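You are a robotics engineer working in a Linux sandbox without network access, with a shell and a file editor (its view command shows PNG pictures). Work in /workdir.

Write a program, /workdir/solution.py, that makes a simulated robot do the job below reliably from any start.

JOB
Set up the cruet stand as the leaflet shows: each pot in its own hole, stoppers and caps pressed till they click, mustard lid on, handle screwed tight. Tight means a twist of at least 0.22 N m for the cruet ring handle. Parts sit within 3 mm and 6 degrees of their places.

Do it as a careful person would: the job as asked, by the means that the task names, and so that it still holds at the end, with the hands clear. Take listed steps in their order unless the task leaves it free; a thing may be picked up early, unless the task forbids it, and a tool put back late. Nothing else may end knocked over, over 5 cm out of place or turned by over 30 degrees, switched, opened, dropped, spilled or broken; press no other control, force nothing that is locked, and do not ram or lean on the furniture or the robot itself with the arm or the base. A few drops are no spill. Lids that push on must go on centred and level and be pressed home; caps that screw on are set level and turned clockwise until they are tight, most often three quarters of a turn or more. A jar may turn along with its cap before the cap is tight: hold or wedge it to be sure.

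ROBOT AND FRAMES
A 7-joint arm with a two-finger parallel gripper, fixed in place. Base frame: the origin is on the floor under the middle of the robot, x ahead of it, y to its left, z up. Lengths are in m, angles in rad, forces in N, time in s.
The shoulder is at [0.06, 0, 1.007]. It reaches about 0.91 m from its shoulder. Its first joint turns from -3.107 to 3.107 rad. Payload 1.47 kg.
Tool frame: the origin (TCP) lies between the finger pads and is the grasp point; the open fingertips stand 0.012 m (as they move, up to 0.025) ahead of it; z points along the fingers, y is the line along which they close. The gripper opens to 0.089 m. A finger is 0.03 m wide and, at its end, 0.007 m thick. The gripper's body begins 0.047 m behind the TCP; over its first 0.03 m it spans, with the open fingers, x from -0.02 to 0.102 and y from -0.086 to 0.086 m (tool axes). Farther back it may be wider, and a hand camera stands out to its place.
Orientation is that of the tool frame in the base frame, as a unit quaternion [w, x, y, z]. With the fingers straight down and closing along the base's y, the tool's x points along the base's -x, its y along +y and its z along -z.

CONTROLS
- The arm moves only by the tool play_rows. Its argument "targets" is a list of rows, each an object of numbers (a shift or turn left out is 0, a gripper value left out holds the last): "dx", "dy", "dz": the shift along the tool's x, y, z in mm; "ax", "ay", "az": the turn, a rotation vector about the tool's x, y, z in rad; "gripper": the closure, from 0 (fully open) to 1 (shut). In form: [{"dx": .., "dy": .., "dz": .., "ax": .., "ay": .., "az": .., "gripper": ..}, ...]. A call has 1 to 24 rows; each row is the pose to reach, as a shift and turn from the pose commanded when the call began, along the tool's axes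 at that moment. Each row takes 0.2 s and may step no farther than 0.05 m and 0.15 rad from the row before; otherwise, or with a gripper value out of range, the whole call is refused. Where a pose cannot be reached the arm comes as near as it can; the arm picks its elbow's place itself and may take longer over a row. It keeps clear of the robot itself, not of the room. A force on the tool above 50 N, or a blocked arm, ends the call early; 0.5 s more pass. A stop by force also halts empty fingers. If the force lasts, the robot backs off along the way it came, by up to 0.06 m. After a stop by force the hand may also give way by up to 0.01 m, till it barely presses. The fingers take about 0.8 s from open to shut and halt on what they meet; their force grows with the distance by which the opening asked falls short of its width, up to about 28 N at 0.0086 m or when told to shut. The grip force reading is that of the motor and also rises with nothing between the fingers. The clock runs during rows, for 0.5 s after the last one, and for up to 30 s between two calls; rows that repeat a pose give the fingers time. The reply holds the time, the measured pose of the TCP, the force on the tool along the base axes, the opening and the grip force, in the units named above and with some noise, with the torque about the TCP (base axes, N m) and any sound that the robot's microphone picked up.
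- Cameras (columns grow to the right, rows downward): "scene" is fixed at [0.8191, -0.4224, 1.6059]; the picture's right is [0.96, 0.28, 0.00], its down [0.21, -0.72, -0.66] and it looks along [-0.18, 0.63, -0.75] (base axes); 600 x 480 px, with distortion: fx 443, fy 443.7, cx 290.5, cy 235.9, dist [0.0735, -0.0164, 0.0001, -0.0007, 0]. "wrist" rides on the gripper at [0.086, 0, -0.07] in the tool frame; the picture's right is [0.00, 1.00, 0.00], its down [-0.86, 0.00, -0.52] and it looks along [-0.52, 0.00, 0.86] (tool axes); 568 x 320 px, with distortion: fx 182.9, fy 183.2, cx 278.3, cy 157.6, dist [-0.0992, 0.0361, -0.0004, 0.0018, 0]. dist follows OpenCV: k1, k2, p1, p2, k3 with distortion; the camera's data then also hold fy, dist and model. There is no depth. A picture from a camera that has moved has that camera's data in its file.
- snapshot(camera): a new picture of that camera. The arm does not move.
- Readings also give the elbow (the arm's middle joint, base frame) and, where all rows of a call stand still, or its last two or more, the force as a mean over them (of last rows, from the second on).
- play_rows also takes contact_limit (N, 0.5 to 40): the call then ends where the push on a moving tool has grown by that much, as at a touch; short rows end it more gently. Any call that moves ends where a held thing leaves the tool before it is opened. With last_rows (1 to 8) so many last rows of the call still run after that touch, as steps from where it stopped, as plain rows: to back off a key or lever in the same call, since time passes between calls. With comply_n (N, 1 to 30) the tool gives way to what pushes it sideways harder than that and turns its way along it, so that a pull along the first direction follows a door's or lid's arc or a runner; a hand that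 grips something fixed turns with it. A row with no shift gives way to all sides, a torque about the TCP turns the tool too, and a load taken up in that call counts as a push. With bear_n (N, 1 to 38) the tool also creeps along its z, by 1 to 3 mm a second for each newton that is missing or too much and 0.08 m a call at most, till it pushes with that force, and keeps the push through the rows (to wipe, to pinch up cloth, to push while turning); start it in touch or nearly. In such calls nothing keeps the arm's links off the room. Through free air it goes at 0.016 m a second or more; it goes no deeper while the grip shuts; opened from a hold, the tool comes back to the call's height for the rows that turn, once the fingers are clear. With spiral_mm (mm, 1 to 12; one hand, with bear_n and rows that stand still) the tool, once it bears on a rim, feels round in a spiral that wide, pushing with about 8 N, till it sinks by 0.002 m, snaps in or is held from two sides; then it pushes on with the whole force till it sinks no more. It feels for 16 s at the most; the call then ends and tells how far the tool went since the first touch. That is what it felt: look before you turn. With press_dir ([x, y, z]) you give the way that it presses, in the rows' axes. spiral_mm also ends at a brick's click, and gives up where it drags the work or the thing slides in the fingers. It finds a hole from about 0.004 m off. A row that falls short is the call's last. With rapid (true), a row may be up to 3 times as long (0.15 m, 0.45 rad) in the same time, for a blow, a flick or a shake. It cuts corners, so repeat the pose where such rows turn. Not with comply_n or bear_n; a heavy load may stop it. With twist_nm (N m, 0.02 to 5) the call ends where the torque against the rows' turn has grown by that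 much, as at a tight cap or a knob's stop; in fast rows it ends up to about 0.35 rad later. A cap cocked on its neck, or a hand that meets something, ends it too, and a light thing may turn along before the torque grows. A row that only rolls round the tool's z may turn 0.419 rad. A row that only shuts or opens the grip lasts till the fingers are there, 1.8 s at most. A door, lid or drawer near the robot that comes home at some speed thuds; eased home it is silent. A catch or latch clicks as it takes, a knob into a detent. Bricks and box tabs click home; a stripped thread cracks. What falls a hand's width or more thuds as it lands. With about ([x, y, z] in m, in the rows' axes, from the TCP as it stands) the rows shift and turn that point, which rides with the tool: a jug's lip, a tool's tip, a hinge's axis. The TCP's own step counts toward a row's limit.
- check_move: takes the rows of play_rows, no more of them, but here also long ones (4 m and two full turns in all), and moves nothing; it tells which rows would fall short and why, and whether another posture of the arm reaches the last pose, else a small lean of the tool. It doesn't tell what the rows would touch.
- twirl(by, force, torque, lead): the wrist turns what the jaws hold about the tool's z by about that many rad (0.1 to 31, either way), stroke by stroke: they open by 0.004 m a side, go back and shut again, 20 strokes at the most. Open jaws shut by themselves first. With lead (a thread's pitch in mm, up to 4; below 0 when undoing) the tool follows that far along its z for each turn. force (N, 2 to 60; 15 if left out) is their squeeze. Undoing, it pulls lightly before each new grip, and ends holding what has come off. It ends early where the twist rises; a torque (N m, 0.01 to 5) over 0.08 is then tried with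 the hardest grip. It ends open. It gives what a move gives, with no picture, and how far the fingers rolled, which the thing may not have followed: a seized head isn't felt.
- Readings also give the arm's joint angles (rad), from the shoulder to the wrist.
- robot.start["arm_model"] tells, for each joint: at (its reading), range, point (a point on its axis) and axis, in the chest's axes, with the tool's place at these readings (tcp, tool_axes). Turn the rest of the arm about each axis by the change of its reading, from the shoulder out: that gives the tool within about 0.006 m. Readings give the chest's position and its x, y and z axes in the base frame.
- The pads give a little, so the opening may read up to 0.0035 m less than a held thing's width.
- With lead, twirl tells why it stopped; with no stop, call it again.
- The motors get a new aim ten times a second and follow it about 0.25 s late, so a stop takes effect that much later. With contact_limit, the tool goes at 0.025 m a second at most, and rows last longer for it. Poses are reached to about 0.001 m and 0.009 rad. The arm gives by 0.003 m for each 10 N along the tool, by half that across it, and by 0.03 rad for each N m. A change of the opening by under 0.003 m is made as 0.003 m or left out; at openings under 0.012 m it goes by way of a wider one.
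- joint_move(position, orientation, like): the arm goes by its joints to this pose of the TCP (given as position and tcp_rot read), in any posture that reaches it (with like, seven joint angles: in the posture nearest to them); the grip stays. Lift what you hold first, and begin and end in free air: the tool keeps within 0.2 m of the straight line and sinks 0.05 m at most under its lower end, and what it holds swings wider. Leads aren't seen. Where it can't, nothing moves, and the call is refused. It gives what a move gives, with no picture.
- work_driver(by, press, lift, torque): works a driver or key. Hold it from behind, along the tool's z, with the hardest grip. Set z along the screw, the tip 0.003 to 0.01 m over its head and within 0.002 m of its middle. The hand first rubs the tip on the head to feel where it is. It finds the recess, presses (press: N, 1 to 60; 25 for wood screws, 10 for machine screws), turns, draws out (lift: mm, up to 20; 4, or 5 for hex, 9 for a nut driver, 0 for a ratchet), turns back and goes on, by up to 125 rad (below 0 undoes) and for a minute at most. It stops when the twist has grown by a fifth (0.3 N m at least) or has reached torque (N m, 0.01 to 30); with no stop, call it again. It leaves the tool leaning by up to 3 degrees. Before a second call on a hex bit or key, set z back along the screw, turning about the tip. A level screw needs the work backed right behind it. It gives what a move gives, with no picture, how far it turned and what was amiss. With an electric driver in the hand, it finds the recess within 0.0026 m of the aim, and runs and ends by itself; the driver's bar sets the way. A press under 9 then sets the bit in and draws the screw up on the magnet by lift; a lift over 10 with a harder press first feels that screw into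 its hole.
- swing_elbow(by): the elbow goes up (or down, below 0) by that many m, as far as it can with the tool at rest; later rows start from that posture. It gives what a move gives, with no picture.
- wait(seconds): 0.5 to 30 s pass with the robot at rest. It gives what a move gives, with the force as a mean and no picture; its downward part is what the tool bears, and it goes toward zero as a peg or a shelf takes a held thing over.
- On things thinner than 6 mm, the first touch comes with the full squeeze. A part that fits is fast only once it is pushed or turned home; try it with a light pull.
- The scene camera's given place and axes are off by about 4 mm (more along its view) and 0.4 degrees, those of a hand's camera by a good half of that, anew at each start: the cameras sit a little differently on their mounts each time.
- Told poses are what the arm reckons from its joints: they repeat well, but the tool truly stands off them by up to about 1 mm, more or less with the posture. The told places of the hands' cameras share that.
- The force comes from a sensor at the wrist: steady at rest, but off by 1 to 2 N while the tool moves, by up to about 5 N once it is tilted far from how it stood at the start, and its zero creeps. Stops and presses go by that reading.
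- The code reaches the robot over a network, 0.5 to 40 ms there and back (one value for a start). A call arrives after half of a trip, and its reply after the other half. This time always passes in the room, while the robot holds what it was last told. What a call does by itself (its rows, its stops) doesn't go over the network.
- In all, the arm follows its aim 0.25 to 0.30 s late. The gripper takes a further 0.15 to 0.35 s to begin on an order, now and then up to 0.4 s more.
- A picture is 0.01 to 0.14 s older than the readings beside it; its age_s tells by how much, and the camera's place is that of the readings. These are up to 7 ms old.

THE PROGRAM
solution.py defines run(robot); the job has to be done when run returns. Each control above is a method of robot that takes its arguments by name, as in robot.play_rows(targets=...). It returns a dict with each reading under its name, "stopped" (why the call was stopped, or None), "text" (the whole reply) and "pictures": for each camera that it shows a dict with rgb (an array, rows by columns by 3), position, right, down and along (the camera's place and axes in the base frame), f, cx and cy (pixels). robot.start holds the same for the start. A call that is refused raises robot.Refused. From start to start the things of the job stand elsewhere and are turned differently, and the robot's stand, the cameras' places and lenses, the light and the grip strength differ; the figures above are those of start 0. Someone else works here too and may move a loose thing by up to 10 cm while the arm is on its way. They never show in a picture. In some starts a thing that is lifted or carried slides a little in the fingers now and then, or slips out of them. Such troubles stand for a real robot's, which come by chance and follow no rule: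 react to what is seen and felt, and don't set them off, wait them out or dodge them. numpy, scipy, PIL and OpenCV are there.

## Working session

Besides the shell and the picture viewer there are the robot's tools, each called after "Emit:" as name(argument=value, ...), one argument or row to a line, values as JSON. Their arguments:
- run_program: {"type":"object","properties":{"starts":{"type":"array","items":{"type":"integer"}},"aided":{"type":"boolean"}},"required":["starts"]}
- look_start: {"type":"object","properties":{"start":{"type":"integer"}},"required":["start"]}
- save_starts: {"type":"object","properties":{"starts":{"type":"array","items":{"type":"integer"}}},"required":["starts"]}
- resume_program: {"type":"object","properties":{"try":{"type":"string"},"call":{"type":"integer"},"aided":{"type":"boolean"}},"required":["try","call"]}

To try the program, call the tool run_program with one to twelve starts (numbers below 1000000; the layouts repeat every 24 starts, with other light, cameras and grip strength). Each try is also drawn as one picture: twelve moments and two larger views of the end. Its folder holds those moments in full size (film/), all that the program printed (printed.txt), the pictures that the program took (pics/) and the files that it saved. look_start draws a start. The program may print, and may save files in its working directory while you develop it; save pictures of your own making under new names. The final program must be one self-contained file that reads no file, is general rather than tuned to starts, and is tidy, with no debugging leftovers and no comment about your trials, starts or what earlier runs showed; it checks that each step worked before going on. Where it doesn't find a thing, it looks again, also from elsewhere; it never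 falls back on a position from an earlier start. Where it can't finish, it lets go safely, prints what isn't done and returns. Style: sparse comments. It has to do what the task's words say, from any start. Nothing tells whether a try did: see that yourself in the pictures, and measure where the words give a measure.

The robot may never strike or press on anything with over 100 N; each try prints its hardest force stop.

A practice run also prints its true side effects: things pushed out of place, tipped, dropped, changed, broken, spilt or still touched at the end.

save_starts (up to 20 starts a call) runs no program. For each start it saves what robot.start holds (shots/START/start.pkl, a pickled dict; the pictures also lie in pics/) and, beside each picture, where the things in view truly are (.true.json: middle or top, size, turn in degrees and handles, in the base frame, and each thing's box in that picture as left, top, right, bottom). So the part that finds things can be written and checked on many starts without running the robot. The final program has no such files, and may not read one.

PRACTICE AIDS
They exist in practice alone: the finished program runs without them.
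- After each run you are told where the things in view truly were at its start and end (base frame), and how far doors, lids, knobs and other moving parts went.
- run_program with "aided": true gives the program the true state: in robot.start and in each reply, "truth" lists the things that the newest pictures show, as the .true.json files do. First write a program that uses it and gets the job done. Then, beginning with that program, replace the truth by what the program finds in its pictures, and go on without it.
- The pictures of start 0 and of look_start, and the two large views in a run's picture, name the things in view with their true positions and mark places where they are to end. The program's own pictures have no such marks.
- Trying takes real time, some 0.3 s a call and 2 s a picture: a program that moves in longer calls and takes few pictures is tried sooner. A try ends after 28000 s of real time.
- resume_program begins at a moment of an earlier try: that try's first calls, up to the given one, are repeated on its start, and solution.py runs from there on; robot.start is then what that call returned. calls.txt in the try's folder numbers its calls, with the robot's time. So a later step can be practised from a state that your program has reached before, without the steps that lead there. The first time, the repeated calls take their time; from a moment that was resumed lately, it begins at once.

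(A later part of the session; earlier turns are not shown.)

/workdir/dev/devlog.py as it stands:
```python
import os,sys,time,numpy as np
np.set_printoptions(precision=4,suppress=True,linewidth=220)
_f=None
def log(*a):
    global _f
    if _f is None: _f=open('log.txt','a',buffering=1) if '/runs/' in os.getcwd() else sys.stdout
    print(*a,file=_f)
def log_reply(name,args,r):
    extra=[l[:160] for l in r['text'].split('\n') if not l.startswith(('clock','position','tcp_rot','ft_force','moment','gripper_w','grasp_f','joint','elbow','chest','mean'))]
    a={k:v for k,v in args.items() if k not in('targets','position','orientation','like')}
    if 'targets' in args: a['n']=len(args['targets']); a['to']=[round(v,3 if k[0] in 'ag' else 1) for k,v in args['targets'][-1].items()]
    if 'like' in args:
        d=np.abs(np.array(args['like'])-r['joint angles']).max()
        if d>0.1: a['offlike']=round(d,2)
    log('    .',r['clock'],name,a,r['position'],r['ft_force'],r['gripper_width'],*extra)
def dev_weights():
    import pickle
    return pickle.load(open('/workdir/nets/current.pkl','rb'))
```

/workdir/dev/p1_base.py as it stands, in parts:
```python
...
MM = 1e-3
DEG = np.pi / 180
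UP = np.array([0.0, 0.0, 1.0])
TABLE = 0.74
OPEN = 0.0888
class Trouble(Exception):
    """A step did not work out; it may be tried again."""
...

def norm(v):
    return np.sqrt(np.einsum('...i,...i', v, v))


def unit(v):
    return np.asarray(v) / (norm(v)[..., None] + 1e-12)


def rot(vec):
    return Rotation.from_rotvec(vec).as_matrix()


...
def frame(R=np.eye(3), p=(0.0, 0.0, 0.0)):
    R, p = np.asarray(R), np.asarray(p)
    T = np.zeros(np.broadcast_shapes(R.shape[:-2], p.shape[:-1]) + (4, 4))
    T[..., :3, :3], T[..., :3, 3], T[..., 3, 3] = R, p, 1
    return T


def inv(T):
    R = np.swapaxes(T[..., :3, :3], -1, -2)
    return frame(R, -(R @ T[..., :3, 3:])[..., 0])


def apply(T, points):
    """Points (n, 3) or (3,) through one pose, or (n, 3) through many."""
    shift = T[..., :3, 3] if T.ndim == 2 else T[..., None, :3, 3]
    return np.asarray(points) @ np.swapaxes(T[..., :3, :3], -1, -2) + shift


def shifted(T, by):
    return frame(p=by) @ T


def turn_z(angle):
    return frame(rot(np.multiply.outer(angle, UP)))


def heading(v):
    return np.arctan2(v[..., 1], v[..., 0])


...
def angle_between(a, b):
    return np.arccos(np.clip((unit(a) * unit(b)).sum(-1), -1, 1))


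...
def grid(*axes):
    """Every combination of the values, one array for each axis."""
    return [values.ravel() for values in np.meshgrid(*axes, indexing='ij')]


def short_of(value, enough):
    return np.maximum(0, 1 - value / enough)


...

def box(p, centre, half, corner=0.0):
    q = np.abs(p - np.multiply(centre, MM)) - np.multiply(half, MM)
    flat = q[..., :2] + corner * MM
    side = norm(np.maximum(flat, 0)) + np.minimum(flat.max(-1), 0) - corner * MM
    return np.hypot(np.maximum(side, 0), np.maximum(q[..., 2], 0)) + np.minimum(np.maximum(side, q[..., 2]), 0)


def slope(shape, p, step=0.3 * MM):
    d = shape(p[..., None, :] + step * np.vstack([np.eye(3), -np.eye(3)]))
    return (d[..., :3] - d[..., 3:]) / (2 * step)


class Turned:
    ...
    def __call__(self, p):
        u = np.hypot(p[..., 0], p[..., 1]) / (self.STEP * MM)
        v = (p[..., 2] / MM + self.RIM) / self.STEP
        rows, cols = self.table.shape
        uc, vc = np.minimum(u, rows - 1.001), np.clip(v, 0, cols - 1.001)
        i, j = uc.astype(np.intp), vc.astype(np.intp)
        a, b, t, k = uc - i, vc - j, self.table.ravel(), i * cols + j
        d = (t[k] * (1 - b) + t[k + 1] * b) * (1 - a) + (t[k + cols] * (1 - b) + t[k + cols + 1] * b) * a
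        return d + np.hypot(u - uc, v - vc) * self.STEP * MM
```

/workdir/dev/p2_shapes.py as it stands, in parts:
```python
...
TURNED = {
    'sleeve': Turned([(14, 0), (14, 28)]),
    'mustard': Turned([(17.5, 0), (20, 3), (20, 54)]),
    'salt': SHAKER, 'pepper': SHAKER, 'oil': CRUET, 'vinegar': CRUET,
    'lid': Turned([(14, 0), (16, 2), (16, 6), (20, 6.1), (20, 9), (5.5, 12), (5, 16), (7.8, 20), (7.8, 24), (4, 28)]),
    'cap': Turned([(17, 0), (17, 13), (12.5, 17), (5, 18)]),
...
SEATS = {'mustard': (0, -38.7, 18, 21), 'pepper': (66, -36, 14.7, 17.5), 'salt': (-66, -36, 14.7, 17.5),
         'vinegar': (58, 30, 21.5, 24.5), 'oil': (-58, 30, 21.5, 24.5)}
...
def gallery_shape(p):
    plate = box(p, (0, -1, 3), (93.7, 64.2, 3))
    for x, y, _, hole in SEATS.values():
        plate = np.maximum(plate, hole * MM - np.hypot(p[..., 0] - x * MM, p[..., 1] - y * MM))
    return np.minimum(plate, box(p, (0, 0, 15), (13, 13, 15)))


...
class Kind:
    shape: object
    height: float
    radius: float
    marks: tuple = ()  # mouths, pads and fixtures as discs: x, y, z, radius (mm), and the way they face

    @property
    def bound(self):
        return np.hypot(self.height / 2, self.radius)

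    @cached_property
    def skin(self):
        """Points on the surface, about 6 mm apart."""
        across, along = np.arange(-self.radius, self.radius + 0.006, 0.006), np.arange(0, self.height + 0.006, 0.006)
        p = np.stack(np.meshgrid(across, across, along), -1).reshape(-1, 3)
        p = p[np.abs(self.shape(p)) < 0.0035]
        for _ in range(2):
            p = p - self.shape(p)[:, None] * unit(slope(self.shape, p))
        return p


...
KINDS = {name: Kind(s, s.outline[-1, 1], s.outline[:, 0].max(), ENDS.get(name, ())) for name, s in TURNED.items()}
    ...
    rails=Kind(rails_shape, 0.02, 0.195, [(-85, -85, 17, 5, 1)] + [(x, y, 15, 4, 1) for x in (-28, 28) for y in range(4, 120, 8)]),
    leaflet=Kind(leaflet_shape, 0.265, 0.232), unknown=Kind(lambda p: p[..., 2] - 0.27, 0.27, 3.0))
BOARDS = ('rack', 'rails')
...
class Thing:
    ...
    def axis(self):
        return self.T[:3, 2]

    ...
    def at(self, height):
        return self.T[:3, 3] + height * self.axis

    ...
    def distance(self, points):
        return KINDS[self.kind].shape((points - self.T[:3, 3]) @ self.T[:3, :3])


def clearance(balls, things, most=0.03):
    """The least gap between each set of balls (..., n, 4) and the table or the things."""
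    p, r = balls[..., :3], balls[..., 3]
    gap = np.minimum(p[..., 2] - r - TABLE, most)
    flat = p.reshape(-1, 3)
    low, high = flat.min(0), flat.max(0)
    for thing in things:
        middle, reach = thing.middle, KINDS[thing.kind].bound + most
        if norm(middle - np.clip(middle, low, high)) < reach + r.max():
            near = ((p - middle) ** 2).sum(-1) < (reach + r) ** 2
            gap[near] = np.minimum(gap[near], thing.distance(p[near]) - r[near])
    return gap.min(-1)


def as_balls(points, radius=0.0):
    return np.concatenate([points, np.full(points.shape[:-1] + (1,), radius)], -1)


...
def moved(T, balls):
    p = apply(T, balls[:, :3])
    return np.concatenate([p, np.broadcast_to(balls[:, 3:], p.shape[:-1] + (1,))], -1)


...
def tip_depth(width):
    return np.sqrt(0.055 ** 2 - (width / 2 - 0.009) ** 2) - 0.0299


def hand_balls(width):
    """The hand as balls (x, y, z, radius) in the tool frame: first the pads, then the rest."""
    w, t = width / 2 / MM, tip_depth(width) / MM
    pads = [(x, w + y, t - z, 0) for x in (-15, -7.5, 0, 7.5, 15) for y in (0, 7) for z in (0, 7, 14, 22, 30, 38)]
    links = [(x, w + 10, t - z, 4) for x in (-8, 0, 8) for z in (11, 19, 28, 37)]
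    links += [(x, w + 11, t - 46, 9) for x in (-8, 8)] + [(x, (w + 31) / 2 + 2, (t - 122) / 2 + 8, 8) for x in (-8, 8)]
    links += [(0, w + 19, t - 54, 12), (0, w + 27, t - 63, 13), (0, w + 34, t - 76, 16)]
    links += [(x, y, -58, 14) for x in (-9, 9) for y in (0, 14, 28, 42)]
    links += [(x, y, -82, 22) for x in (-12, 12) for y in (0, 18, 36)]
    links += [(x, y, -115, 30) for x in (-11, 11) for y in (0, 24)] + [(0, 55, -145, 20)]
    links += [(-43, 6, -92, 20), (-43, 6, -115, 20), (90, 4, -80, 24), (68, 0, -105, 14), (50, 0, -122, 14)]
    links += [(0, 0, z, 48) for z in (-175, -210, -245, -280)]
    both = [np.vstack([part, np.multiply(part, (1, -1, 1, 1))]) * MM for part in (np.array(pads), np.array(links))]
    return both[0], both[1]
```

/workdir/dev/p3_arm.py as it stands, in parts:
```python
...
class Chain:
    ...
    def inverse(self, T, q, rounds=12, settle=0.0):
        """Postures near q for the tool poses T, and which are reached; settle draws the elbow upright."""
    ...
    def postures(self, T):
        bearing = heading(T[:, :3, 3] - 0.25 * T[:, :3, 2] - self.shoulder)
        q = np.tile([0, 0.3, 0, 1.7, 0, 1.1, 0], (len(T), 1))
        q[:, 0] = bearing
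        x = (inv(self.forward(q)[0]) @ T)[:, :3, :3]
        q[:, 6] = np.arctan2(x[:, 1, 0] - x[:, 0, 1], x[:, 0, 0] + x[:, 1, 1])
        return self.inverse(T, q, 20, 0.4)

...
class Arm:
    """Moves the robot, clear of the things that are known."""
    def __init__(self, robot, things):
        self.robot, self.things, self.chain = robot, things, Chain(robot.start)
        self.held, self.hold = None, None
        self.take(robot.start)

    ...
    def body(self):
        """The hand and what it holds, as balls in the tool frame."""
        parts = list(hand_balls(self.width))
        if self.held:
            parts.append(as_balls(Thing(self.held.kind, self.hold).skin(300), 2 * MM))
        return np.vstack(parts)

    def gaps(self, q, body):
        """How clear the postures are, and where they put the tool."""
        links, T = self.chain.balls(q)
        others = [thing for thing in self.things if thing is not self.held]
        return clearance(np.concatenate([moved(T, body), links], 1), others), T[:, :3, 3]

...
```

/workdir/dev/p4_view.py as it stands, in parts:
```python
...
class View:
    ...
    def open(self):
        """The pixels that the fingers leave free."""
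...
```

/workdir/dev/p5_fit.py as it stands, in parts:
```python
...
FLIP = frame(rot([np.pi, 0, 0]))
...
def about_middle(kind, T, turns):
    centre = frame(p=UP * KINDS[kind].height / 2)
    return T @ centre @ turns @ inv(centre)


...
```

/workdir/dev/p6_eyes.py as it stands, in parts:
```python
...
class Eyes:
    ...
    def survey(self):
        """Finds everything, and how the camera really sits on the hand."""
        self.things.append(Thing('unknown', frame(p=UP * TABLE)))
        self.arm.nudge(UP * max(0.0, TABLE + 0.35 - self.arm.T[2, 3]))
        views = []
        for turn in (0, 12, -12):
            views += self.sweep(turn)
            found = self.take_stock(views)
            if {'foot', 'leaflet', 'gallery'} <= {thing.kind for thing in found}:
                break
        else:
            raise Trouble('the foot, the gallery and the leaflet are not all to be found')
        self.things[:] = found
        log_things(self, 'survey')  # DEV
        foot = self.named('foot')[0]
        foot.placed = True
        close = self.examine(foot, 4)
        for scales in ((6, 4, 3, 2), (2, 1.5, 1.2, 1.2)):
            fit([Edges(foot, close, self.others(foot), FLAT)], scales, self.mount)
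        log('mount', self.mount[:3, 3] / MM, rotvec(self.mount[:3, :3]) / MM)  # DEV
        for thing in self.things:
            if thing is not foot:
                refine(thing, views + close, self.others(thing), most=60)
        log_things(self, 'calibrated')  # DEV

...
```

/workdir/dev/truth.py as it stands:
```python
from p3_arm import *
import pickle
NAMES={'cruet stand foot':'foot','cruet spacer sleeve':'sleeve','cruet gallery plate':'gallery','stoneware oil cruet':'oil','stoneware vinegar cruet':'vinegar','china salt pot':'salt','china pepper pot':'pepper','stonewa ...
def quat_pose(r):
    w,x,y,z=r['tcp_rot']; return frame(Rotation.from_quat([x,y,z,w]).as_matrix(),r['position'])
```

```bash
cd /workdir/dev; python3 - <<'E'
s=open('p2_shapes.py').read()
s=s.replace("""def clearance(balls, things, most=0.03):
    \"\"\"The least gap between each set of balls (..., n, 4) and the table or the things.\"\"\"
    p, r = balls[..., :3], balls[..., 3]
    gap = np.minimum(p[..., 2] - r - TABLE, most)
""","""def clearance(balls, things, most=0.03, floor=TABLE):
    \"\"\"The least gap between each set of balls (..., n, 4) and the floor or the things.\"\"\"
    p, r = balls[..., :3], balls[..., 3]
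    gap = np.minimum(p[..., 2] - r - floor, most)
""")
s=s.replace("""    \"\"\"The hand as balls (x, y, z, radius) in the tool frame: first the pads, then the rest.\"\"\"""","""    \"\"\"The hand as balls (x, y, z, radius) in the tool frame; the pads are points.\"\"\"""")
s=s.replace("""    both = [np.vstack([part, np.multiply(part, (1, -1, 1, 1))]) * MM for part in (np.array(pads), np.array(links))]
    return both[0], both[1]""","""    return np.unique(np.vstack([pads + links, np.multiply(pads + links, (1, -1, 1, 1))]), axis=0) * MM""")
open('p2_shapes.py','w').write(s)
s=open('p3_arm.py').read()
s=s.replace("parts = list(hand_balls(self.width))","parts = [hand_balls(self.width)]")
open('p3_arm.py','w').write(s)
E
cat > p7_plan.py <<'E'
from p6_eyes import *  # DEV


# ---------------------------------------------------------------- choosing grips

QUARTERS = (0, 90, 180, 270)
# Where a part may be gripped: half its width there, the heights from and to (mm), and the turns about its axis.
BANDS = {
    'sleeve': [(14, 0, 28, (0,))], 'mustard': [(20, 3, 54, (0,))], 'cap': [(17, 0, 13, (0,))],
    'salt': [(16.5, 2, 56, (0,))], 'pepper': [(16.5, 2, 56, (0,))],
    'oil': [(23.5, 3, 68, (0,))], 'vinegar': [(23.5, 3, 68, (0,))],
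    'lid': [(7.8, 19, 25, (0,)), (20, 6, 9, (0,))], 'stopper': [(11.8, 11, 23.5, (0,))],
    'handle': [(5.8, 32, 70, (70, 90, 110, 250, 270, 290)), (4, 108, 123, (0, 180))],
    'gallery': [(13, 6, 30, QUARTERS)], 'foot': [(6, 22, 77, QUARTERS)],
}
# The tilts at which a part stays put on the table, besides upright.
RESTS = {'gallery': (), 'handle': (97,), 'lid': (130,)}
TURNS = turn_z(np.arange(24) * 15 * DEG)
HOVER = 0.06
GAP = 1.5 * MM


@dataclass
class Grips:
    holds: np.ndarray  # the part's pose in the tool frame
    cost: np.ndarray
    width: float


@dataclass
class Way:
    """How the hand gets to a part, or away from it."""
    T: np.ndarray
    hold: np.ndarray
    width: float
    opening: float
    away: np.ndarray
    q: np.ndarray

    @property
    def pose(self):
        return self.T @ self.hold


def own_gap(kind, holds, balls):
    return KINDS[kind].shape(apply(inv(holds), balls[:, :3])) - balls[:, 3]


@cache
def grips_on(kind, band):
    """Grips with the part's axis between the pads, at any lean and place on them."""
    half, low, high = np.multiply(band[:3], MM)
    tip, inset = tip_depth(2 * half), min(0.008, (high - low) / 2)
    lean, turn, height, x, depth = grid(np.arange(-170, 181, 10) * DEG, np.multiply(band[3], DEG),
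                                        np.linspace(low + inset, high - inset, 1 + int((high - low) / 0.018)),
                                        np.arange(-12, 13, 6) * MM, np.array([2.5, 4.5, 7.5, 12, 18]) * MM)
    R = rot(np.outer(np.pi - lean, [0, 1, 0])) @ rot(np.outer(turn, UP))
    holds = frame(R, np.c_[x, 0 * x, tip - depth] - R[:, :, 2] * height[:, None])
    heights = np.linspace(low, high, 30)
    line = apply(holds, np.outer(heights, UP))
    inside = np.minimum(0.015 - np.abs(line[..., 0]), 0.019 - np.abs(line[..., 2] - tip + 0.019))
    touching = inside > MM
    chord = touching.mean(1) * (high - low)
    lever = np.abs(touching @ heights / np.maximum(touching.sum(1), 1) - KINDS[kind].height / 2)
    cost = 1.5 * short_of(chord, min(high - low, 0.026)) + 1.5 * short_of(inside.max(1), 0.009) ** 2 + lever / 0.06
    hand = hand_balls(2 * half)
    gaps = own_gap(kind, holds, hand)
    good = (chord > min(0.45 * (high - low), 0.01)) & (gaps > np.where(hand[:, 3] > 0, GAP, -0.4 * MM)).all(1)
    return Grips(holds[good], cost[good], 2 * half)


def alike(kind, T):
    """The poses in which the part looks the same."""
    poses = T @ TURNS if kind in TURNED else T[None]
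    return np.concatenate([poses, about_middle(kind, poses, FLIP)]) if kind == 'sleeve' else poses


class Stance:
    """The ways to have the hand on a part in one of some poses; each is checked only when it comes into question."""

    def __init__(self, arm, part, grips, poses, rise, care=1.0):
        self.chain, self.kind, self.grips, self.poses, self.rise = arm.chain, part.kind, grips, poses, rise
        others = [thing for thing in arm.things if thing is not part]
        self.fixed = [thing for thing in others if thing.label in ('board', 'foot', 'gallery')]
        self.loose = [thing for thing in others if thing not in self.fixed]
        T = poses[None, :, :3].astype(np.float32) @ inv(grips.holds)[:, None].astype(np.float32)
        tilt, stretch = angle_between(T[..., 2], -UP), norm(T[..., 3] - 0.272 * T[..., 2] - self.chain.shoulder)
        hand = hand_balls(grips.width + 0.009)
        hand = hand[(hand[:, 3] > 0.015) | (hand[:, 2] == hand[:, 2].max())].astype(np.float32)
        possible = (tilt < 100 * DEG) & (stretch < 0.725)
        up = T[possible][:, 2]
        possible[possible] = up[:, 3] + (up[:, :3] @ hand[:, :3].T - hand[:, 3]).min(1) > TABLE + GAP
        cost = care * (tilt / (50 * DEG)) ** 2 + 0.5 * np.maximum(-T[..., 2, 0], 0) + 8 * np.maximum(stretch - 0.66, 0)
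        self.cost = np.where(possible, cost + 0.6, np.inf)
        self.unchecked, self.ways = possible, {}

    def tightness(self, T, balls, shifts):
        """A cost for how closely the balls pass things when the tool is shifted so."""
        balls = moved(T, balls)[:, None] + as_balls(shifts)[..., None, :]
        fixed = clearance(balls, self.fixed, 0.006).min(1)
        loose = clearance(balls, self.loose, 0.012, 0).min(1)
        return np.where(np.minimum(fixed, loose) > GAP, short_of(fixed, 0.005) + 3 * short_of(loose, 0.012) ** 2, np.inf)

    def check(self, rows, cols):
        expected, width = self.cost[rows, cols] - 0.6, self.grips.width
        self.unchecked[rows, cols], self.cost[rows, cols] = False, np.inf
        holds = self.grips.holds[rows]
        T = self.poses[cols] @ inv(holds)
        ok = np.isfinite(self.tightness(T, hand_balls(width + 0.009), np.zeros((1, 3))))
        if not ok.any():
            return
        q, reached = self.chain.postures(T[ok])
        reached &= self.chain.inverse(shifted(T[ok], UP * self.rise), q, 6)[1]
        reached &= clearance(self.chain.balls(q)[0], self.fixed + self.loose) > 0.01
        ok[ok] = reached
        if not ok.any():
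            return
        rows, cols, expected, holds, T, q = rows[ok], cols[ok], expected[ok], holds[ok], T[ok], q[reached]
        carrying = self.tightness(T, hand_balls(width), np.outer(np.linspace(0, self.rise, 6), UP))
        closing = T[:, :3, 1]
        for away in (unit(UP - closing * closing[:, 2:]), -T[:, :3, 2]):
            shifts = away[:, None] * np.array([0, 0.15, 0.35, 0.65, 1])[:, None] * HOVER
            reached = self.chain.inverse(shifted(T, away * HOVER), q, 6)[1]
            for opening in (min(width + 0.02, OPEN), width + 0.009):
                hand = hand_balls(opening)
                gap = own_gap(self.kind, inv(shifted(T[:, None], shifts)) @ self.poses[cols, None], hand).min((1, 2))
                cost = expected + np.maximum(carrying, self.tightness(T, hand, shifts)) + short_of(gap, 0.008)
                for i in np.flatnonzero(reached & (gap > GAP) & (cost < self.cost[rows, cols] - 1e-3)):
                    self.cost[rows[i], cols[i]] = cost[i]
                    self.ways[rows[i], cols[i]] = Way(T[i], holds[i], width, opening, away[i], q[i])


def cheapest(*stances, most=np.inf):
    """The cost of the best grip that serves all the stances, and its way for each; no ways if there is none."""
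    while True:
        total = stances[0].grips.cost + sum(stance.cost.min(1) for stance in stances)
        row = total.argmin()
        if not total[row] < most:
            return np.inf, []
        unsure = [stance for stance in stances if stance.unchecked[row, stance.cost[row].argmin()]]
        if not unsure:
            return total[row], [stance.ways[row, stance.cost[row].argmin()] for stance in stances]
        stance = unsure[0]
        rows, cols = np.nonzero(stance.unchecked & (total < most)[:, None])
        first = np.argsort(total[rows] + stance.cost[rows, cols] - stance.cost.min(1)[rows])[:80]
        stance.check(rows[first], cols[first])


def free_spots(things, part, shoulder):
    """Flat places for the part between the things on the table, the best first."""
    cell, size = 0.01, 300
    corner = shoulder[:2] - cell * size / 2
    height, within = np.full((size, size), TABLE), np.zeros((size, size), np.uint8)
    others = [thing for thing in things if thing is not part]
    for thing in others:
        skin = apply(thing.T, KINDS[thing.kind].skin)
        np.maximum.at(height, tuple(((skin[:, :2] - corner) / cell).astype(int).T), skin[:, 2])
    cv2.fillConvexPoly(within, cv2.convexHull(cv2.findNonZero(np.uint8(height > TABLE + 0.004))), 1)
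    room = ndimage.distance_transform_edt(height < TABLE + 0.011) * cell - KINDS[part.kind].bound
    span = 2 * int(np.ceil(KINDS[part.kind].bound / cell)) + 1
    flat = ndimage.maximum_filter(height, span) - ndimage.minimum_filter(height, span) < 0.003
    points = np.dstack([corner + cell * (np.moveaxis(np.indices((size, size)), 0, -1) + 0.5), height])
    inland = ndimage.distance_transform_edt(within) * cell
    score = np.minimum(room, 0.08) + np.minimum(inland, 0.07) - 0.25 * np.abs(norm((points - shoulder)[..., :2]) - 0.52)
    score -= 0.05 * norm(points - part.middle)
    score[~flat | (room < 0.015) | (inland < 0.03)] = -np.inf
    spots = []
    while len(spots) < 5 and np.isfinite(score.max()):
        spots.append(points[np.unravel_index(score.argmax(), score.shape)])
        score[norm(points - spots[-1]) < 0.05] = -np.inf
    return spots


def rests(kind, spot, shoulder, tilts=None):
    """For each way that the part can rest on the spot, the poses that amount to it."""
    inward = heading(shoulder - spot)
    for tilt in (0, *RESTS.get(kind, (90,))) if tilts is None else tilts:
        for turn in (0,) if tilt in (0, 180) else (0, 60, -60, 120, -120, 180):
            R = rot(UP * (inward + (turn + 90) * DEG)) @ rot([tilt * DEG, 0, 0])
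            origin = -R[:, 2] * KINDS[kind].height / 2 * [1, 1, 0] - UP * (KINDS[kind].skin @ R[2]).min()
            T = frame(R, spot + origin)
            if tilt in (0, 180):
                yield T @ TURNS
            else:
                yield T @ turn_z(np.array([0, np.pi])) if kind == 'handle' else alike(kind, T)


class Planner:
    """Finds how to take a part to its seat: at once, or by way of a spot where it is taken anew."""

    def __init__(self, arm):
        self.arm = arm

    def stances(self, part, poses, rise=0.05, care=1.0):
        return [Stance(self.arm, part, grips_on(part.kind, band), poses, rise, care) for band in BANDS[part.kind]]

    @staticmethod
    def leg(picks, places, most):
        options = [(cheapest(*pair, most=most - 2 * i), 2 * i) for i, pair in enumerate(zip(picks, places))]
        return min(((cost + extra, ways) for (cost, ways), extra in options), key=lambda option: option[0])

    def rests(self, part, tilts=None):
        for spot in free_spots(self.arm.things, part, self.arm.chain.shoulder):
            yield list(rests(part.kind, spot, self.arm.chain.shoulder, tilts))

    def plan(self, part, seats, rise, care):
        """The way to pick the part, and the poses to take it to."""
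        picks, places = self.stances(part, alike(part.kind, part.T)), self.stances(part, seats, rise, care)
        cost, ways = self.leg(picks, places, 14)
        best = (cost, ways[0], seats) if ways else (20, None, None)
        aside = None
        for options in self.rests(part) if cost > 6 else ():
            for poses in options:
                between = self.stances(part, poses)
                first, ways = self.leg(picks, between, best[0] - 3)
                if ways:
                    aside = aside or (ways[0], poses)
                    again = self.stances(part, alike(part.kind, ways[1].pose))
                    total = first + self.leg(again, places, best[0] - first - 1)[0] + 1
                    best = (total, ways[0], poses) if total < best[0] else best
            if best[1]:
                break
        log('  plan %s direct %.1f best %.1f' % (part.kind, cost, best[0]), 'staged' if best[2] is not seats else '')  # DEV
        if not best[1] and not aside:
            raise Trouble(f'the {part.kind} cannot be gripped where it is')
        return best[1:] if best[1] else aside

    def aside(self, part):
        """The same to get the part out of the way."""
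        picks = self.stances(part, alike(part.kind, part.T))
        for options in self.rests(part):
            for poses in options:
                ways = self.leg(picks, self.stances(part, poses), 14)[1]
                if ways:
                    return ways[0], poses
        raise Trouble(f'the {part.kind} cannot be taken out of the way')

    def placing(self, poses, rise=0.05, care=1.0):
        """The way to put the held part in one of the poses, if there is one."""
        grips = Grips(self.arm.hold[None], np.zeros(1), self.arm.width + MM)
        ways = cheapest(Stance(self.arm, self.arm.held, grips, poses, rise, care))[1]
        return ways[0] if ways else None
E
cat > t6.py <<'E'
# planner offline on fitted poses
from truth import *
from p7_plan import *
import glob,sys,time
class R: pass
STEPS=[('sleeve','foot',(0,0,22),76),('gallery','foot',(0,0,50),48)]+[(k,'gallery',SEATS[k][:2]+(-28,),34) for k in('mustard','pepper','salt')]+[('lid','mustard',(0,0,48),6),('cap','pepper',(0,0,56),8),('cap','salt',(0,0,56),8)]+[(k,'gallery',SEATS[k][:2]+(-28,),34) for k in('vinegar','oil')]+[('stopper','vinegar',(0,0,103),11),('stopper','oil',(0,0,103),11),('handle','gallery',(0,0,35),13)]
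def desc(w):
    a=w.hold[:3,2]; return 'lean%d/tilt%d/o%d'%(np.arctan2(a[0],-a[2])/DEG,angle_between(w.T[:3,2],-UP)/DEG,(w.opening-w.width)/MM+.5)
for r in sorted(glob.glob('../runs/011_start[371]*')+glob.glob('../runs/012_start*'))[int(sys.argv[1])::int(sys.argv[2])]:
    F=pickle.load(open(r+'/fitted.pkl','rb')); n=int(r.split('start')[-1]); rb=R(); rb.start=pickle.load(open(f'../shots/{n%24}/start.pkl','rb'))
    things=[Thing(e['k'],e['T']) for e in F['I'] if 9 in e['idx']]; A=Arm(rb,things); P=Planner(A); print('=====',r,n%24)
    import p7_plan; p7_plan.log=lambda *a: print(*a,end=' ')
    for k,h,off,entry in STEPS:
        part=next(t for t in things if t.kind==k and not t.placed); host=next(t for t in things if t.kind==h)
        S=host.T@frame(p=np.multiply(off,MM)); seats=S[None] if k=='gallery' else S@TURNS
        for _ in range(3):
            t0=time.time()
            try: way,poses=P.plan(part,seats,entry*MM+.04,2 if k in('cap','stopper','lid') else 1)
            except Trouble as e: print('!!!!',e); break
            A.held,A.hold,A.width=part,way.hold,way.width-MM; w2=P.placing(poses,entry*MM+.04 if poses is seats else .05); A.held=None
            print('[t%d r%.2f]'%(angle_between(part.axis,UP)/DEG,norm((part.middle-A.chain.shoulder)[:2])),desc(way),'->',desc(w2) if w2 else '!!!!','%.1fs'%(time.time()-t0),flush=True)
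            if not w2: break
            part.T=w2.pose
            if poses is seats: break
        part.T=frame(S[:3,:3],S[:3,3]); part.placed=True
E
export OPENBLAS_NUM_THREADS=1; timeout 550 python3 t6.py 0 8
```

```text
===== ../runs/011_start15 15
  plan sleeve direct 3.7 best 3.7  [t89 r0.67] lean70/tilt20/o20 -> lean70/tilt69/o20 0.3s
  plan gallery direct 1.2 best 1.2  [t4 r0.69] lean9/tilt10/o20 -> lean9/tilt10/o20 1.2s
  plan mustard direct 1.1 best 1.1  [t0 r0.60] lean0/tilt0/o20 -> lean0/tilt0/o20 11.5s
  plan pepper direct 1.2 best 1.2  [t0 r0.54] lean0/tilt0/o20 -> lean0/tilt0/o20 10.9s
  plan salt direct 1.4 best 1.4  [t0 r0.68] lean0/tilt0/o20 -> lean0/tilt0/o20 7.7s
  plan lid direct 0.2 best 0.2  [t0 r0.38] lean0/tilt0/o20 -> lean0/tilt0/o20 5.5s
  plan cap direct 2.2 best 2.2  [t0 r0.62] lean0/tilt0/o20 -> lean0/tilt0/o20 2.8s
  plan cap direct 2.3 best 2.3  [t0 r0.59] lean0/tilt0/o20 -> lean0/tilt0/o20 2.3s
  plan vinegar direct 1.5 best 1.5  [t0 r0.68] lean9/tilt9/o20 -> lean9/tilt9/o20 0.9s
  plan oil direct 1.3 best 1.3  [t0 r0.75] lean29/tilt29/o20 -> lean29/tilt29/o20 0.5s
  plan stopper direct 2.1 best 2.1  [t0 r0.47] lean0/tilt0/o20 -> lean0/tilt0/o20 8.9s
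  plan stopper direct 8.8 best 7.3 staged [t91 r0.65] lean-89/tilt7/o20 -> lean-89/tilt0/o20 14.7s
  plan stopper direct 5.8 best 5.8  [t89 r0.52] lean-19/tilt70/o20 -> lean-19/tilt19/o20 3.1s
  plan handle direct 3.9 best 3.9  [t98 r0.45] lean-29/tilt68/o20 -> lean-29/tilt29/o20 1.4s
===== ../runs/012_start254 14
  plan sleeve direct 1.1 best 1.1  [t0 r0.71] lean9/tilt10/o20 -> lean9/tilt9/o20 1.1s
  plan gallery direct 1.2 best 1.2  [t0 r0.74] lean9/tilt10/o20 -> lean9/tilt10/o20 0.7s
  plan mustard direct inf best 6.2 staged [t89 r0.82] lean110/tilt24/o20 -> lean110/tilt24/o20 3.4s
  plan mustard direct 3.8 best 3.8  [t89 r0.43] lean-59/tilt30/o20 -> lean-59/tilt60/o20 1.1s
  plan pepper direct 1.2 best 1.2  [t0 r0.49] lean0/tilt0/o20 -> lean0/tilt0/o20 8.6s
  plan salt direct 1.2 best 1.2  [t0 r0.53] lean0/tilt0/o20 -> lean0/tilt0/o20 6.8s
  plan lid direct 0.2 best 0.2  [t0 r0.59] lean0/tilt0/o20 -> lean0/tilt0/o20 9.4s
  plan cap direct 2.4 best 2.4  [t17 r0.42] lean0/tilt17/o20 -> lean0/tilt0/o20 6.1s
  plan cap direct 2.3 best 2.3  [t0 r0.56] lean0/tilt0/o20 -> lean0/tilt0/o20 3.0s
  plan vinegar direct 1.3 best 1.3  [t0 r0.62] lean0/tilt0/o20 -> lean0/tilt0/o20 0.7s
  plan oil direct 1.5 best 1.5  [t0 r0.68] lean9/tilt9/o20 -> lean9/tilt10/o20 0.7s
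  plan stopper direct 2.1 best 2.1  [t0 r0.50] lean0/tilt0/o20 -> lean0/tilt0/o20 9.5s
  plan stopper direct 2.1 best 2.1  [t0 r0.59] lean0/tilt0/o20 -> lean0/tilt0/o20 8.8s
  plan handle direct 4.0 best 4.0  [t99 r0.50] lean70/tilt29/o20 -> lean70/tilt70/o20 0.4s
```

```bash
cd /workdir/dev; export OPENBLAS_NUM_THREADS=1; timeout 550 python3 -m cProfile -o /tmp/prof t6.py 8 80 > /dev/null; python3 -c "
import pstats; pstats.Stats('/tmp/prof').sort_stats('cumtime').print_stats(22)" | cut -c1-150 | tail -28
```

```text
   Ordered by: cumulative time
   List reduced from 2343 to 22 due to restriction <22>

   ncalls  tottime  percall  cumtime  percall filename:lineno(function)
    407/1    0.004    0.000   70.031   70.031 {built-in method builtins.exec}
        1    0.014    0.014   70.031   70.031 t6.py:1(<module>)
       14    0.001    0.000   67.708    4.836 /workdir/dev/p7_plan.py:206(plan)
       43    0.074    0.002   67.130    1.561 /workdir/dev/p7_plan.py:133(cheapest)
      514    0.200    0.000   66.493    0.129 /workdir/dev/p7_plan.py:104(check)
       27    0.001    0.000   65.623    2.430 /workdir/dev/p7_plan.py:197(leg)
     2059    1.002    0.000   53.814    0.026 /workdir/dev/p7_plan.py:97(tightness)
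     4427   12.968    0.003   52.422    0.012 /workdir/dev/p2_shapes.py:120(clearance)
   153337   28.950    0.000   28.950    0.000 {method 'reduce' of 'numpy.ufunc' objects}
    17756    0.735    0.000   16.922    0.001 /workdir/dev/p2_shapes.py:116(distance)
    15182    6.246    0.000   13.979    0.001 /workdir/dev/p1_base.py:105(box)
    69334    0.050    0.000   12.115    0.000 {method 'max' of 'numpy.ndarray' objects}
    18179    0.019    0.000   11.291    0.001 {method 'sum' of 'numpy.ndarray' objects}
     1236    0.859    0.001    8.521    0.007 /workdir/dev/p3_arm.py:28(inverse)
    15874    0.014    0.000    5.588    0.000 {method 'min' of 'numpy.ndarray' objects}
     1787    0.023    0.000    4.848    0.003 /workdir/dev/p2_shapes.py:40(rack_shape)
      309    0.009    0.000    4.538    0.015 /workdir/dev/p3_arm.py:45(postures)
     1592    1.084    0.001    4.425    0.003 /workdir/dev/p2_shapes.py:29(gallery_shape)
     1629    0.039    0.000    4.102    0.003 /workdir/dev/p2_shapes.py:36(foot_shape)
```

```bash
cd /workdir/dev; python3 - <<'E'
s=open('p1_base.py').read()
a=s.index("def box(p, centre, half, corner=0.0):"); b=s.index("def slope(")
s=s[:a]+'''def beyond(a, b):
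    """The signed distance to where both distances, at right angles to each other, are negative."""
    return np.sqrt(np.maximum(a, 0) ** 2 + np.maximum(b, 0) ** 2) + np.minimum(np.maximum(a, b), 0)


def off_axis(p, x=0.0, y=0.0):
    return np.sqrt((p[..., 0] - x * MM) ** 2 + (p[..., 1] - y * MM) ** 2)


def box(p, centre, half, corner=0.0):
    x, y, z = (np.abs(p[..., i] - centre[i] * MM) - half[i] * MM for i in range(3))
    return beyond(beyond(x + corner * MM, y + corner * MM) - corner * MM, z)


'''+s[b:]
s=s.replace("u = np.hypot(p[..., 0], p[..., 1]) / (self.STEP * MM)","u = off_axis(p) / (self.STEP * MM)")
s=s.replace("return d + np.hypot(u - uc, v - vc) * self.STEP * MM","return d + np.sqrt((u - uc) ** 2 + (v - vc) ** 2) * self.STEP * MM")
s=s.replace("return np.arccos(np.clip((unit(a) * unit(b)).sum(-1), -1, 1))","return np.arccos(np.clip(dot(unit(a), unit(b)), -1, 1))")
s=s.replace("""def norm(v):
    return np.sqrt(np.einsum('...i,...i', v, v))""","""def dot(a, b):
    return np.einsum('...i,...i', a, b)


def norm(v):
    return np.sqrt(dot(v, v))""")
open('p1_base.py','w').write(s)
s=open('p2_shapes.py').read()
s=s.replace("hole * MM - np.hypot(p[..., 0] - x * MM, p[..., 1] - y * MM))","hole * MM - off_axis(p, x, y))")
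a=s.index("    p, r = balls[..., :3], balls[..., 3]"); b=s.index("def as_balls")
s=s[:a]+'''    flat = balls.reshape(-1, 4)
    *centres, r = np.ascontiguousarray(flat.T)
    low, high = np.array(centres) - r, np.array(centres) + r
    gap, lowest, highest = np.minimum(low[2] - floor, most), low.min(1), high.max(1)
    for thing in things:
        corners = apply(thing.T, KINDS[thing.kind].corners)
        start, end = corners.min(0) - most, corners.max(0) + most
        if (lowest < end).all() and (highest > start).all():
            near = np.flatnonzero(((low < end[:, None]) & (high > start[:, None])).all(0))
            gap[near] = np.minimum(gap[near], thing.distance(flat[near, :3]) - r[near])
    return gap.reshape(balls.shape[:-1]).min(-1)


'''+s[b:]
s=s.replace('''    @cached_property
    def skin(self):''','''    @cached_property
    def corners(self):
        return np.transpose(grid(*zip(self.skin.min(0), self.skin.max(0))))

    @cached_property
    def skin(self):''')
s=s.replace(", unknown=Kind(lambda p: p[..., 2] - 0.27, 0.27, 3.0))",")")
open('p2_shapes.py','w').write(s)
s=open('p3_arm.py').read()
s=s.replace("""        self.held, self.hold = None, None
""","""        self.held, self.hold, self.floor = None, None, TABLE
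""").replace("links], 1), others), T[:, :3, 3]","links], 1), others, floor=self.floor), T[:, :3, 3]")
open('p3_arm.py','w').write(s)
s=open('p6_eyes.py').read()
s=s.replace("        self.things.append(Thing('unknown', frame(p=UP * TABLE)))\n","        self.arm.floor = TABLE + KINDS['leaflet'].height\n")
s=s.replace("        self.things[:] = found\n","        self.things[:], self.arm.floor = found, TABLE\n")
open('p6_eyes.py','w').write(s)
s=open('p7_plan.py').read()
s=s.replace("        stance.check(rows[first], cols[first])\n","        stance.check(rows[first], cols[first])\n        print(stances.index(stance), total[row], stance.grips.cost[row], np.sort(stance.cost[rows[first], cols[first]])[::16]) # DBG\n")
open('p7_plan.py','w').write(s)
E
export OPENBLAS_NUM_THREADS=1; timeout 20 python3 t6.py 8 80 | head -60; sed -i '/# DBG/d' p7_plan.py
```

```text
===== ../runs/012_start254 14
0 1.279624647610319 5.782411586589357e-17 [inf inf inf inf inf]
0 1.4705178441982305 0.017621748818748235 [0.6139    inf    inf    inf    inf]
1 1.4470405753326019 0.19407603890362507 [inf inf inf inf inf]
0 1.5369280433644819 0.016091954022988467 [inf inf inf inf inf]
0 1.5556325863430684 5.782411586589357e-17 [inf inf inf inf inf]
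0 1.5902554329536414 0.016091954022988467 [0.2183    inf    inf    inf    inf]
1 1.1752128065857153 0.3178603006189212 [inf inf inf inf inf]
0 1.6203328119599192 5.782411586589357e-17 [0.4505    inf    inf    inf    inf]
1 1.4018501347012005 0.31233369080649637 [inf inf inf inf inf]
0 1.6723188136169846 0.017621748818748235 [0.5695 0.9381    inf    inf    inf]
1 1.5222992201022074 0.19407603890362507 [inf inf inf inf inf]
0 1.7150181775698887 0.20564511204655822 [0.5902 0.6217    inf    inf    inf]
1 1.3842537714415044 0.19407603890362507 [inf inf inf inf inf]
0 1.7707563959984034 0.3178603006189212 [0.0406 0.3298    inf    inf    inf]
1 1.1788717366529067 0.4361179525217925 [0.524  0.5469 0.729  0.7306    inf]
  plan sleeve direct 1.1 best 1.1  0 0.6390375511779689 0.0 [0.5459 0.5476]
[t0 r0.71] lean9/tilt10/o20 -> lean9/tilt9/o20 0.4s
0 1.8238614259833603 0.22584602113986588 [0.2756 0.7739 0.9144 1.0415 1.2013]
1 1.7134222933043808 0.6758620689655173 [0.04   0.5031 0.7591 0.9879 1.1556]
  plan gallery direct 1.2 best 1.2  0 0.6409741764209173 0.0 [0.041]
[t0 r0.74] lean9/tilt10/o20 -> lean9/tilt10/o20 0.4s
0 1.9813221420735232 0.04827586206896552 [0.5119 0.9873 1.3392    inf    inf]
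1 1.6570811176792823 0.20551260644638278 [0.1268 0.8677    inf    inf    inf]
0 3.178194085444976 0.018965517241379255 [0.6548 1.0484    inf    inf    inf]
1 2.598419549635958 0.0391909814323608 [inf inf inf inf inf]
1 2.728964319803122 0.16505305039787804 [inf inf inf inf inf]
1 2.7935097371328594 0.0629310344827586 [inf inf inf inf inf]
1 2.9450840043682276 0.22367374005305043 [inf inf inf inf inf]
1 3.0095510114661304 0.16551724137931034 [inf inf inf inf inf]
1 3.1353696475535964 0.0629310344827586 [inf inf inf inf inf]
1 3.324935397938926 0.23017241379310346 [inf inf inf inf inf]
0 3.580881903127394 0.14224137931034478 [0.36   1.     1.3082    inf    inf]
1 2.980957290528408 0.35265812240147365 [inf inf inf inf inf]
1 3.012339778844084 0.3905172413793104 [inf inf inf inf inf]
1 3.079490375449746 0.43207233820027613 [inf inf inf inf inf]
1 3.1863132875628044 0.5586221842603641 [inf inf inf inf inf]
1 3.4356182241549256 0.08956474022246319 [inf inf inf inf inf]
1 3.6773757473249233 0.04912318843050875 [inf inf inf inf inf]
1 3.8189293281389456 0.558622184260364 [inf inf inf inf inf]
0 3.8334350855780492 0.33640583554376663 [0.36   0.9735 1.44      inf    inf]
1 3.2366634348544356 0.6148408973896619 [inf inf inf inf inf]
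1 3.360745117867049 0.7389225804022752 [inf inf inf inf inf]
1 3.4468701800388475 0.7957206490826102 [inf inf inf inf inf]
1 3.6067137009101096 0.2555126064463827 [inf inf inf inf inf]
1 3.755785964265854 0.028442661329182658 [inf inf inf inf inf]
1 4.013019984321558 0.33640583554376663 [inf inf inf inf inf]
0 4.062726496698765 0.8118894834303184 [0.2129 0.3917 0.989  1.8809    inf]
1 3.4627264966987643 0.8118894834303184 [inf inf inf inf inf]
1 3.5862849584664773 0.20593568837506515 [inf inf inf inf inf]
1 3.633566219731994 0.6584437008723079 [inf inf inf inf inf]
1 3.8018519389461054 0.6117077076502602 [inf inf inf inf inf]
1 4.084674469148339 0.8098823304233531 [inf inf inf inf inf]
0 4.286723470221618 1.12553050397878 [0.2129 0.64   1.     1.5581    inf]
1 3.6873324390440407 1.0631035037828762 [inf inf inf inf inf]
1 3.756945129738201 0.7788364437582508 [inf inf inf inf inf]
1 3.7887408577316233 0.36547145353010196 [2.4872    inf    inf    inf    inf]
1 1.6570809579181864 0.20551260644638278 [0.1268 0.331  0.391  0.8027 1.1335]
0 3.1853429689833286 0.02500000000000008 [0.331  0.61   0.9614 1.2078    inf]
1 2.6087885665156203 0.033620689655172446 [inf inf inf inf inf]Traceback (most recent call last):
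  File "/workdir/dev/t6.py", line 21, in <module>
    print('[t%d r%.2f]'%(angle_between(part.axis,UP)/DEG,norm((part.middle-A.chain.shoulder)[:2])),desc(way),'->',desc(w2) if w2 else '!!!!','%.1fs'%(time.time()-t0),flush=True)
    ~~~~~^^^^^^^^^^^^^^^^^^^^^^^^^^^^^^^^^^^^^^^^^^^^^^^^^^^^^^^^^^^^^^^^^^^^^^^^^^^^^^^^^^^^^^^^^^^^^^^^^^^^^^^^^^^^^^^^^^^^^^^^^^^^^^^^^^^^^^^^^^^^^^^^^^^^^^^^^^^^^^^^^^^^^^^^
BrokenPipeError: [Errno 32] Broken pipe
Exception ignored on flushing sys.stdout:
BrokenPipeError: [Errno 32] Broken pipe
```

```bash
cd /workdir/dev; export OPENBLAS_NUM_THREADS=1; timeout 550 python3 t6.py 8 80; tail -1 ../nets/n4.log
```

```text
===== ../runs/012_start254 14
  plan sleeve direct 1.1 best 1.1  [t0 r0.71] lean9/tilt10/o20 -> lean9/tilt9/o20 0.4s
  plan gallery direct 1.2 best 1.2  [t0 r0.74] lean9/tilt10/o20 -> lean9/tilt10/o20 0.4s
  plan mustard direct inf best 6.2 staged [t89 r0.82] lean110/tilt24/o20 -> lean110/tilt24/o20 1.2s
  plan mustard direct 3.8 best 3.8  [t89 r0.43] lean-59/tilt30/o20 -> lean-59/tilt60/o20 0.4s
  plan pepper direct 1.2 best 1.2  [t0 r0.49] lean0/tilt0/o20 -> lean0/tilt0/o20 2.3s
  plan salt direct 1.2 best 1.2  [t0 r0.53] lean0/tilt0/o20 -> lean0/tilt0/o20 2.0s
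  plan lid direct 0.2 best 0.2  [t0 r0.59] lean0/tilt0/o20 -> lean0/tilt0/o20 2.3s
  plan cap direct 2.4 best 2.4  [t17 r0.42] lean0/tilt17/o20 -> lean0/tilt0/o20 1.1s
  plan cap direct 2.3 best 2.3  [t0 r0.56] lean0/tilt0/o20 -> lean0/tilt0/o20 0.6s
  plan vinegar direct 1.3 best 1.3  [t0 r0.62] lean0/tilt0/o20 -> lean0/tilt0/o20 0.3s
  plan oil direct 1.5 best 1.5  [t0 r0.68] lean9/tilt9/o20 -> lean9/tilt10/o20 0.2s
  plan stopper direct 2.1 best 2.1  [t0 r0.50] lean0/tilt0/o20 -> lean0/tilt0/o20 2.1s
  plan stopper direct 2.1 best 2.1  [t0 r0.59] lean0/tilt0/o20 -> lean0/tilt0/o20 1.9s
  plan handle direct 4.0 best 4.0  [t99 r0.50] lean70/tilt29/o20 -> lean70/tilt70/o20 0.7s
9000 loss 0.3098 edge 0.2796 829s
```

```bash
cd /workdir/dev; cp p7_plan.py /tmp/p7.bak; python3 - <<'E'
s=open('p7_plan.py').read()
s=s.replace("        stance.check(rows[first], cols[first])\n","        stance.check(rows[first], cols[first])\n        if stance.kind=='pepper': print(stances.index(stance), row, total[row].round(2), stance.grips.cost[row].round(2), np.sort(stance.cost[rows[first], cols[first]])[::16], stance.grips.holds[row][:3,3]) # DBG\n")
open('p7_plan.py','w').write(s)
E
export OPENBLAS_NUM_THREADS=1; timeout 12 python3 t6.py 8 80 2>&1| sed -n 6,30p; cp /tmp/p7.bak p7_plan.py
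```

```text
0 1617 1.23 0.03 [0.     0.0004 0.0746 2.202     inf] [-0.006  -0.      0.0398]
1 1617 0.63 0.03 [inf inf inf inf inf] [-0.006  -0.      0.0398]
1 1623 0.63 0.03 [inf inf inf inf inf] [-0.      0.      0.0353]
0 1644 1.27 0.07 [0.     0.0006 0.316  2.2639    inf] [-0.006  -0.      0.0419]
1 1644 0.67 0.07 [inf inf inf inf inf] [-0.006  -0.      0.0419]
0 1621 1.29 0.09 [0.     0.     0.0727 2.1149    inf] [-0.      0.      0.0428]
1 1621 0.69 0.09 [inf inf inf inf inf] [-0.      0.      0.0428]
1 1602 0.7 0.1 [inf inf inf inf inf] [0.006  0.     0.0321]
0 1716 1.31 0.03 [0.0174 0.0409 0.1912 2.3686    inf] [-0.0039  0.      0.0349]
1 1711 0.71 0.03 [inf inf inf inf inf] [-0.0099 -0.      0.0349]
1 1615 0.74 0.12 [inf inf inf inf inf] [-0.006  -0.      0.0448]
0 1720 1.32 0.04 [0.     0.001  0.1856 2.273     inf] [0.0021 0.     0.0394]
1 1720 0.72 0.04 [inf inf inf inf inf] [0.0021 0.     0.0394]
1 1595 0.73 0.13 [inf inf inf inf inf] [-0.006  -0.      0.0301]
0 1619 1.34 0.14 [0.0386 0.1045 0.1167 2.273     inf] [-0.006  -0.      0.0293]
1 1737 0.75 0.07 [inf inf inf inf inf] [-0.0121 -0.      0.0414]
1 1619 0.84 0.14 [inf inf inf inf inf] [-0.006  -0.      0.0293]
0 1689 1.36 0.08 [0.0386 0.0409 0.3764 2.2709    inf] [-0.0077 -0.      0.0319]
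1 1689 0.76 0.08 [inf inf inf inf inf] [-0.0077 -0.      0.0319]
0 1596 1.37 0.17 [0.     0.6507 0.6562 1.6558    inf] [-0.006  -0.      0.0271]
1 1647 0.78 0.18 [inf inf inf inf inf] [-0.      0.      0.0524]
0 1719 1.38 0.11 [0.0386 0.0605 0.3739 1.9983    inf] [0.0021 0.     0.0424]
1 1719 0.78 0.11 [inf inf inf inf inf] [0.0021 0.     0.0424]
1 1696 1.02 0.11 [inf inf inf inf inf] [0.0043 0.     0.0319]
0 1697 1.4 0.13 [0.0386 0.0398 0.6974 2.3295    inf] [0.0043 0.     0.0299]
```

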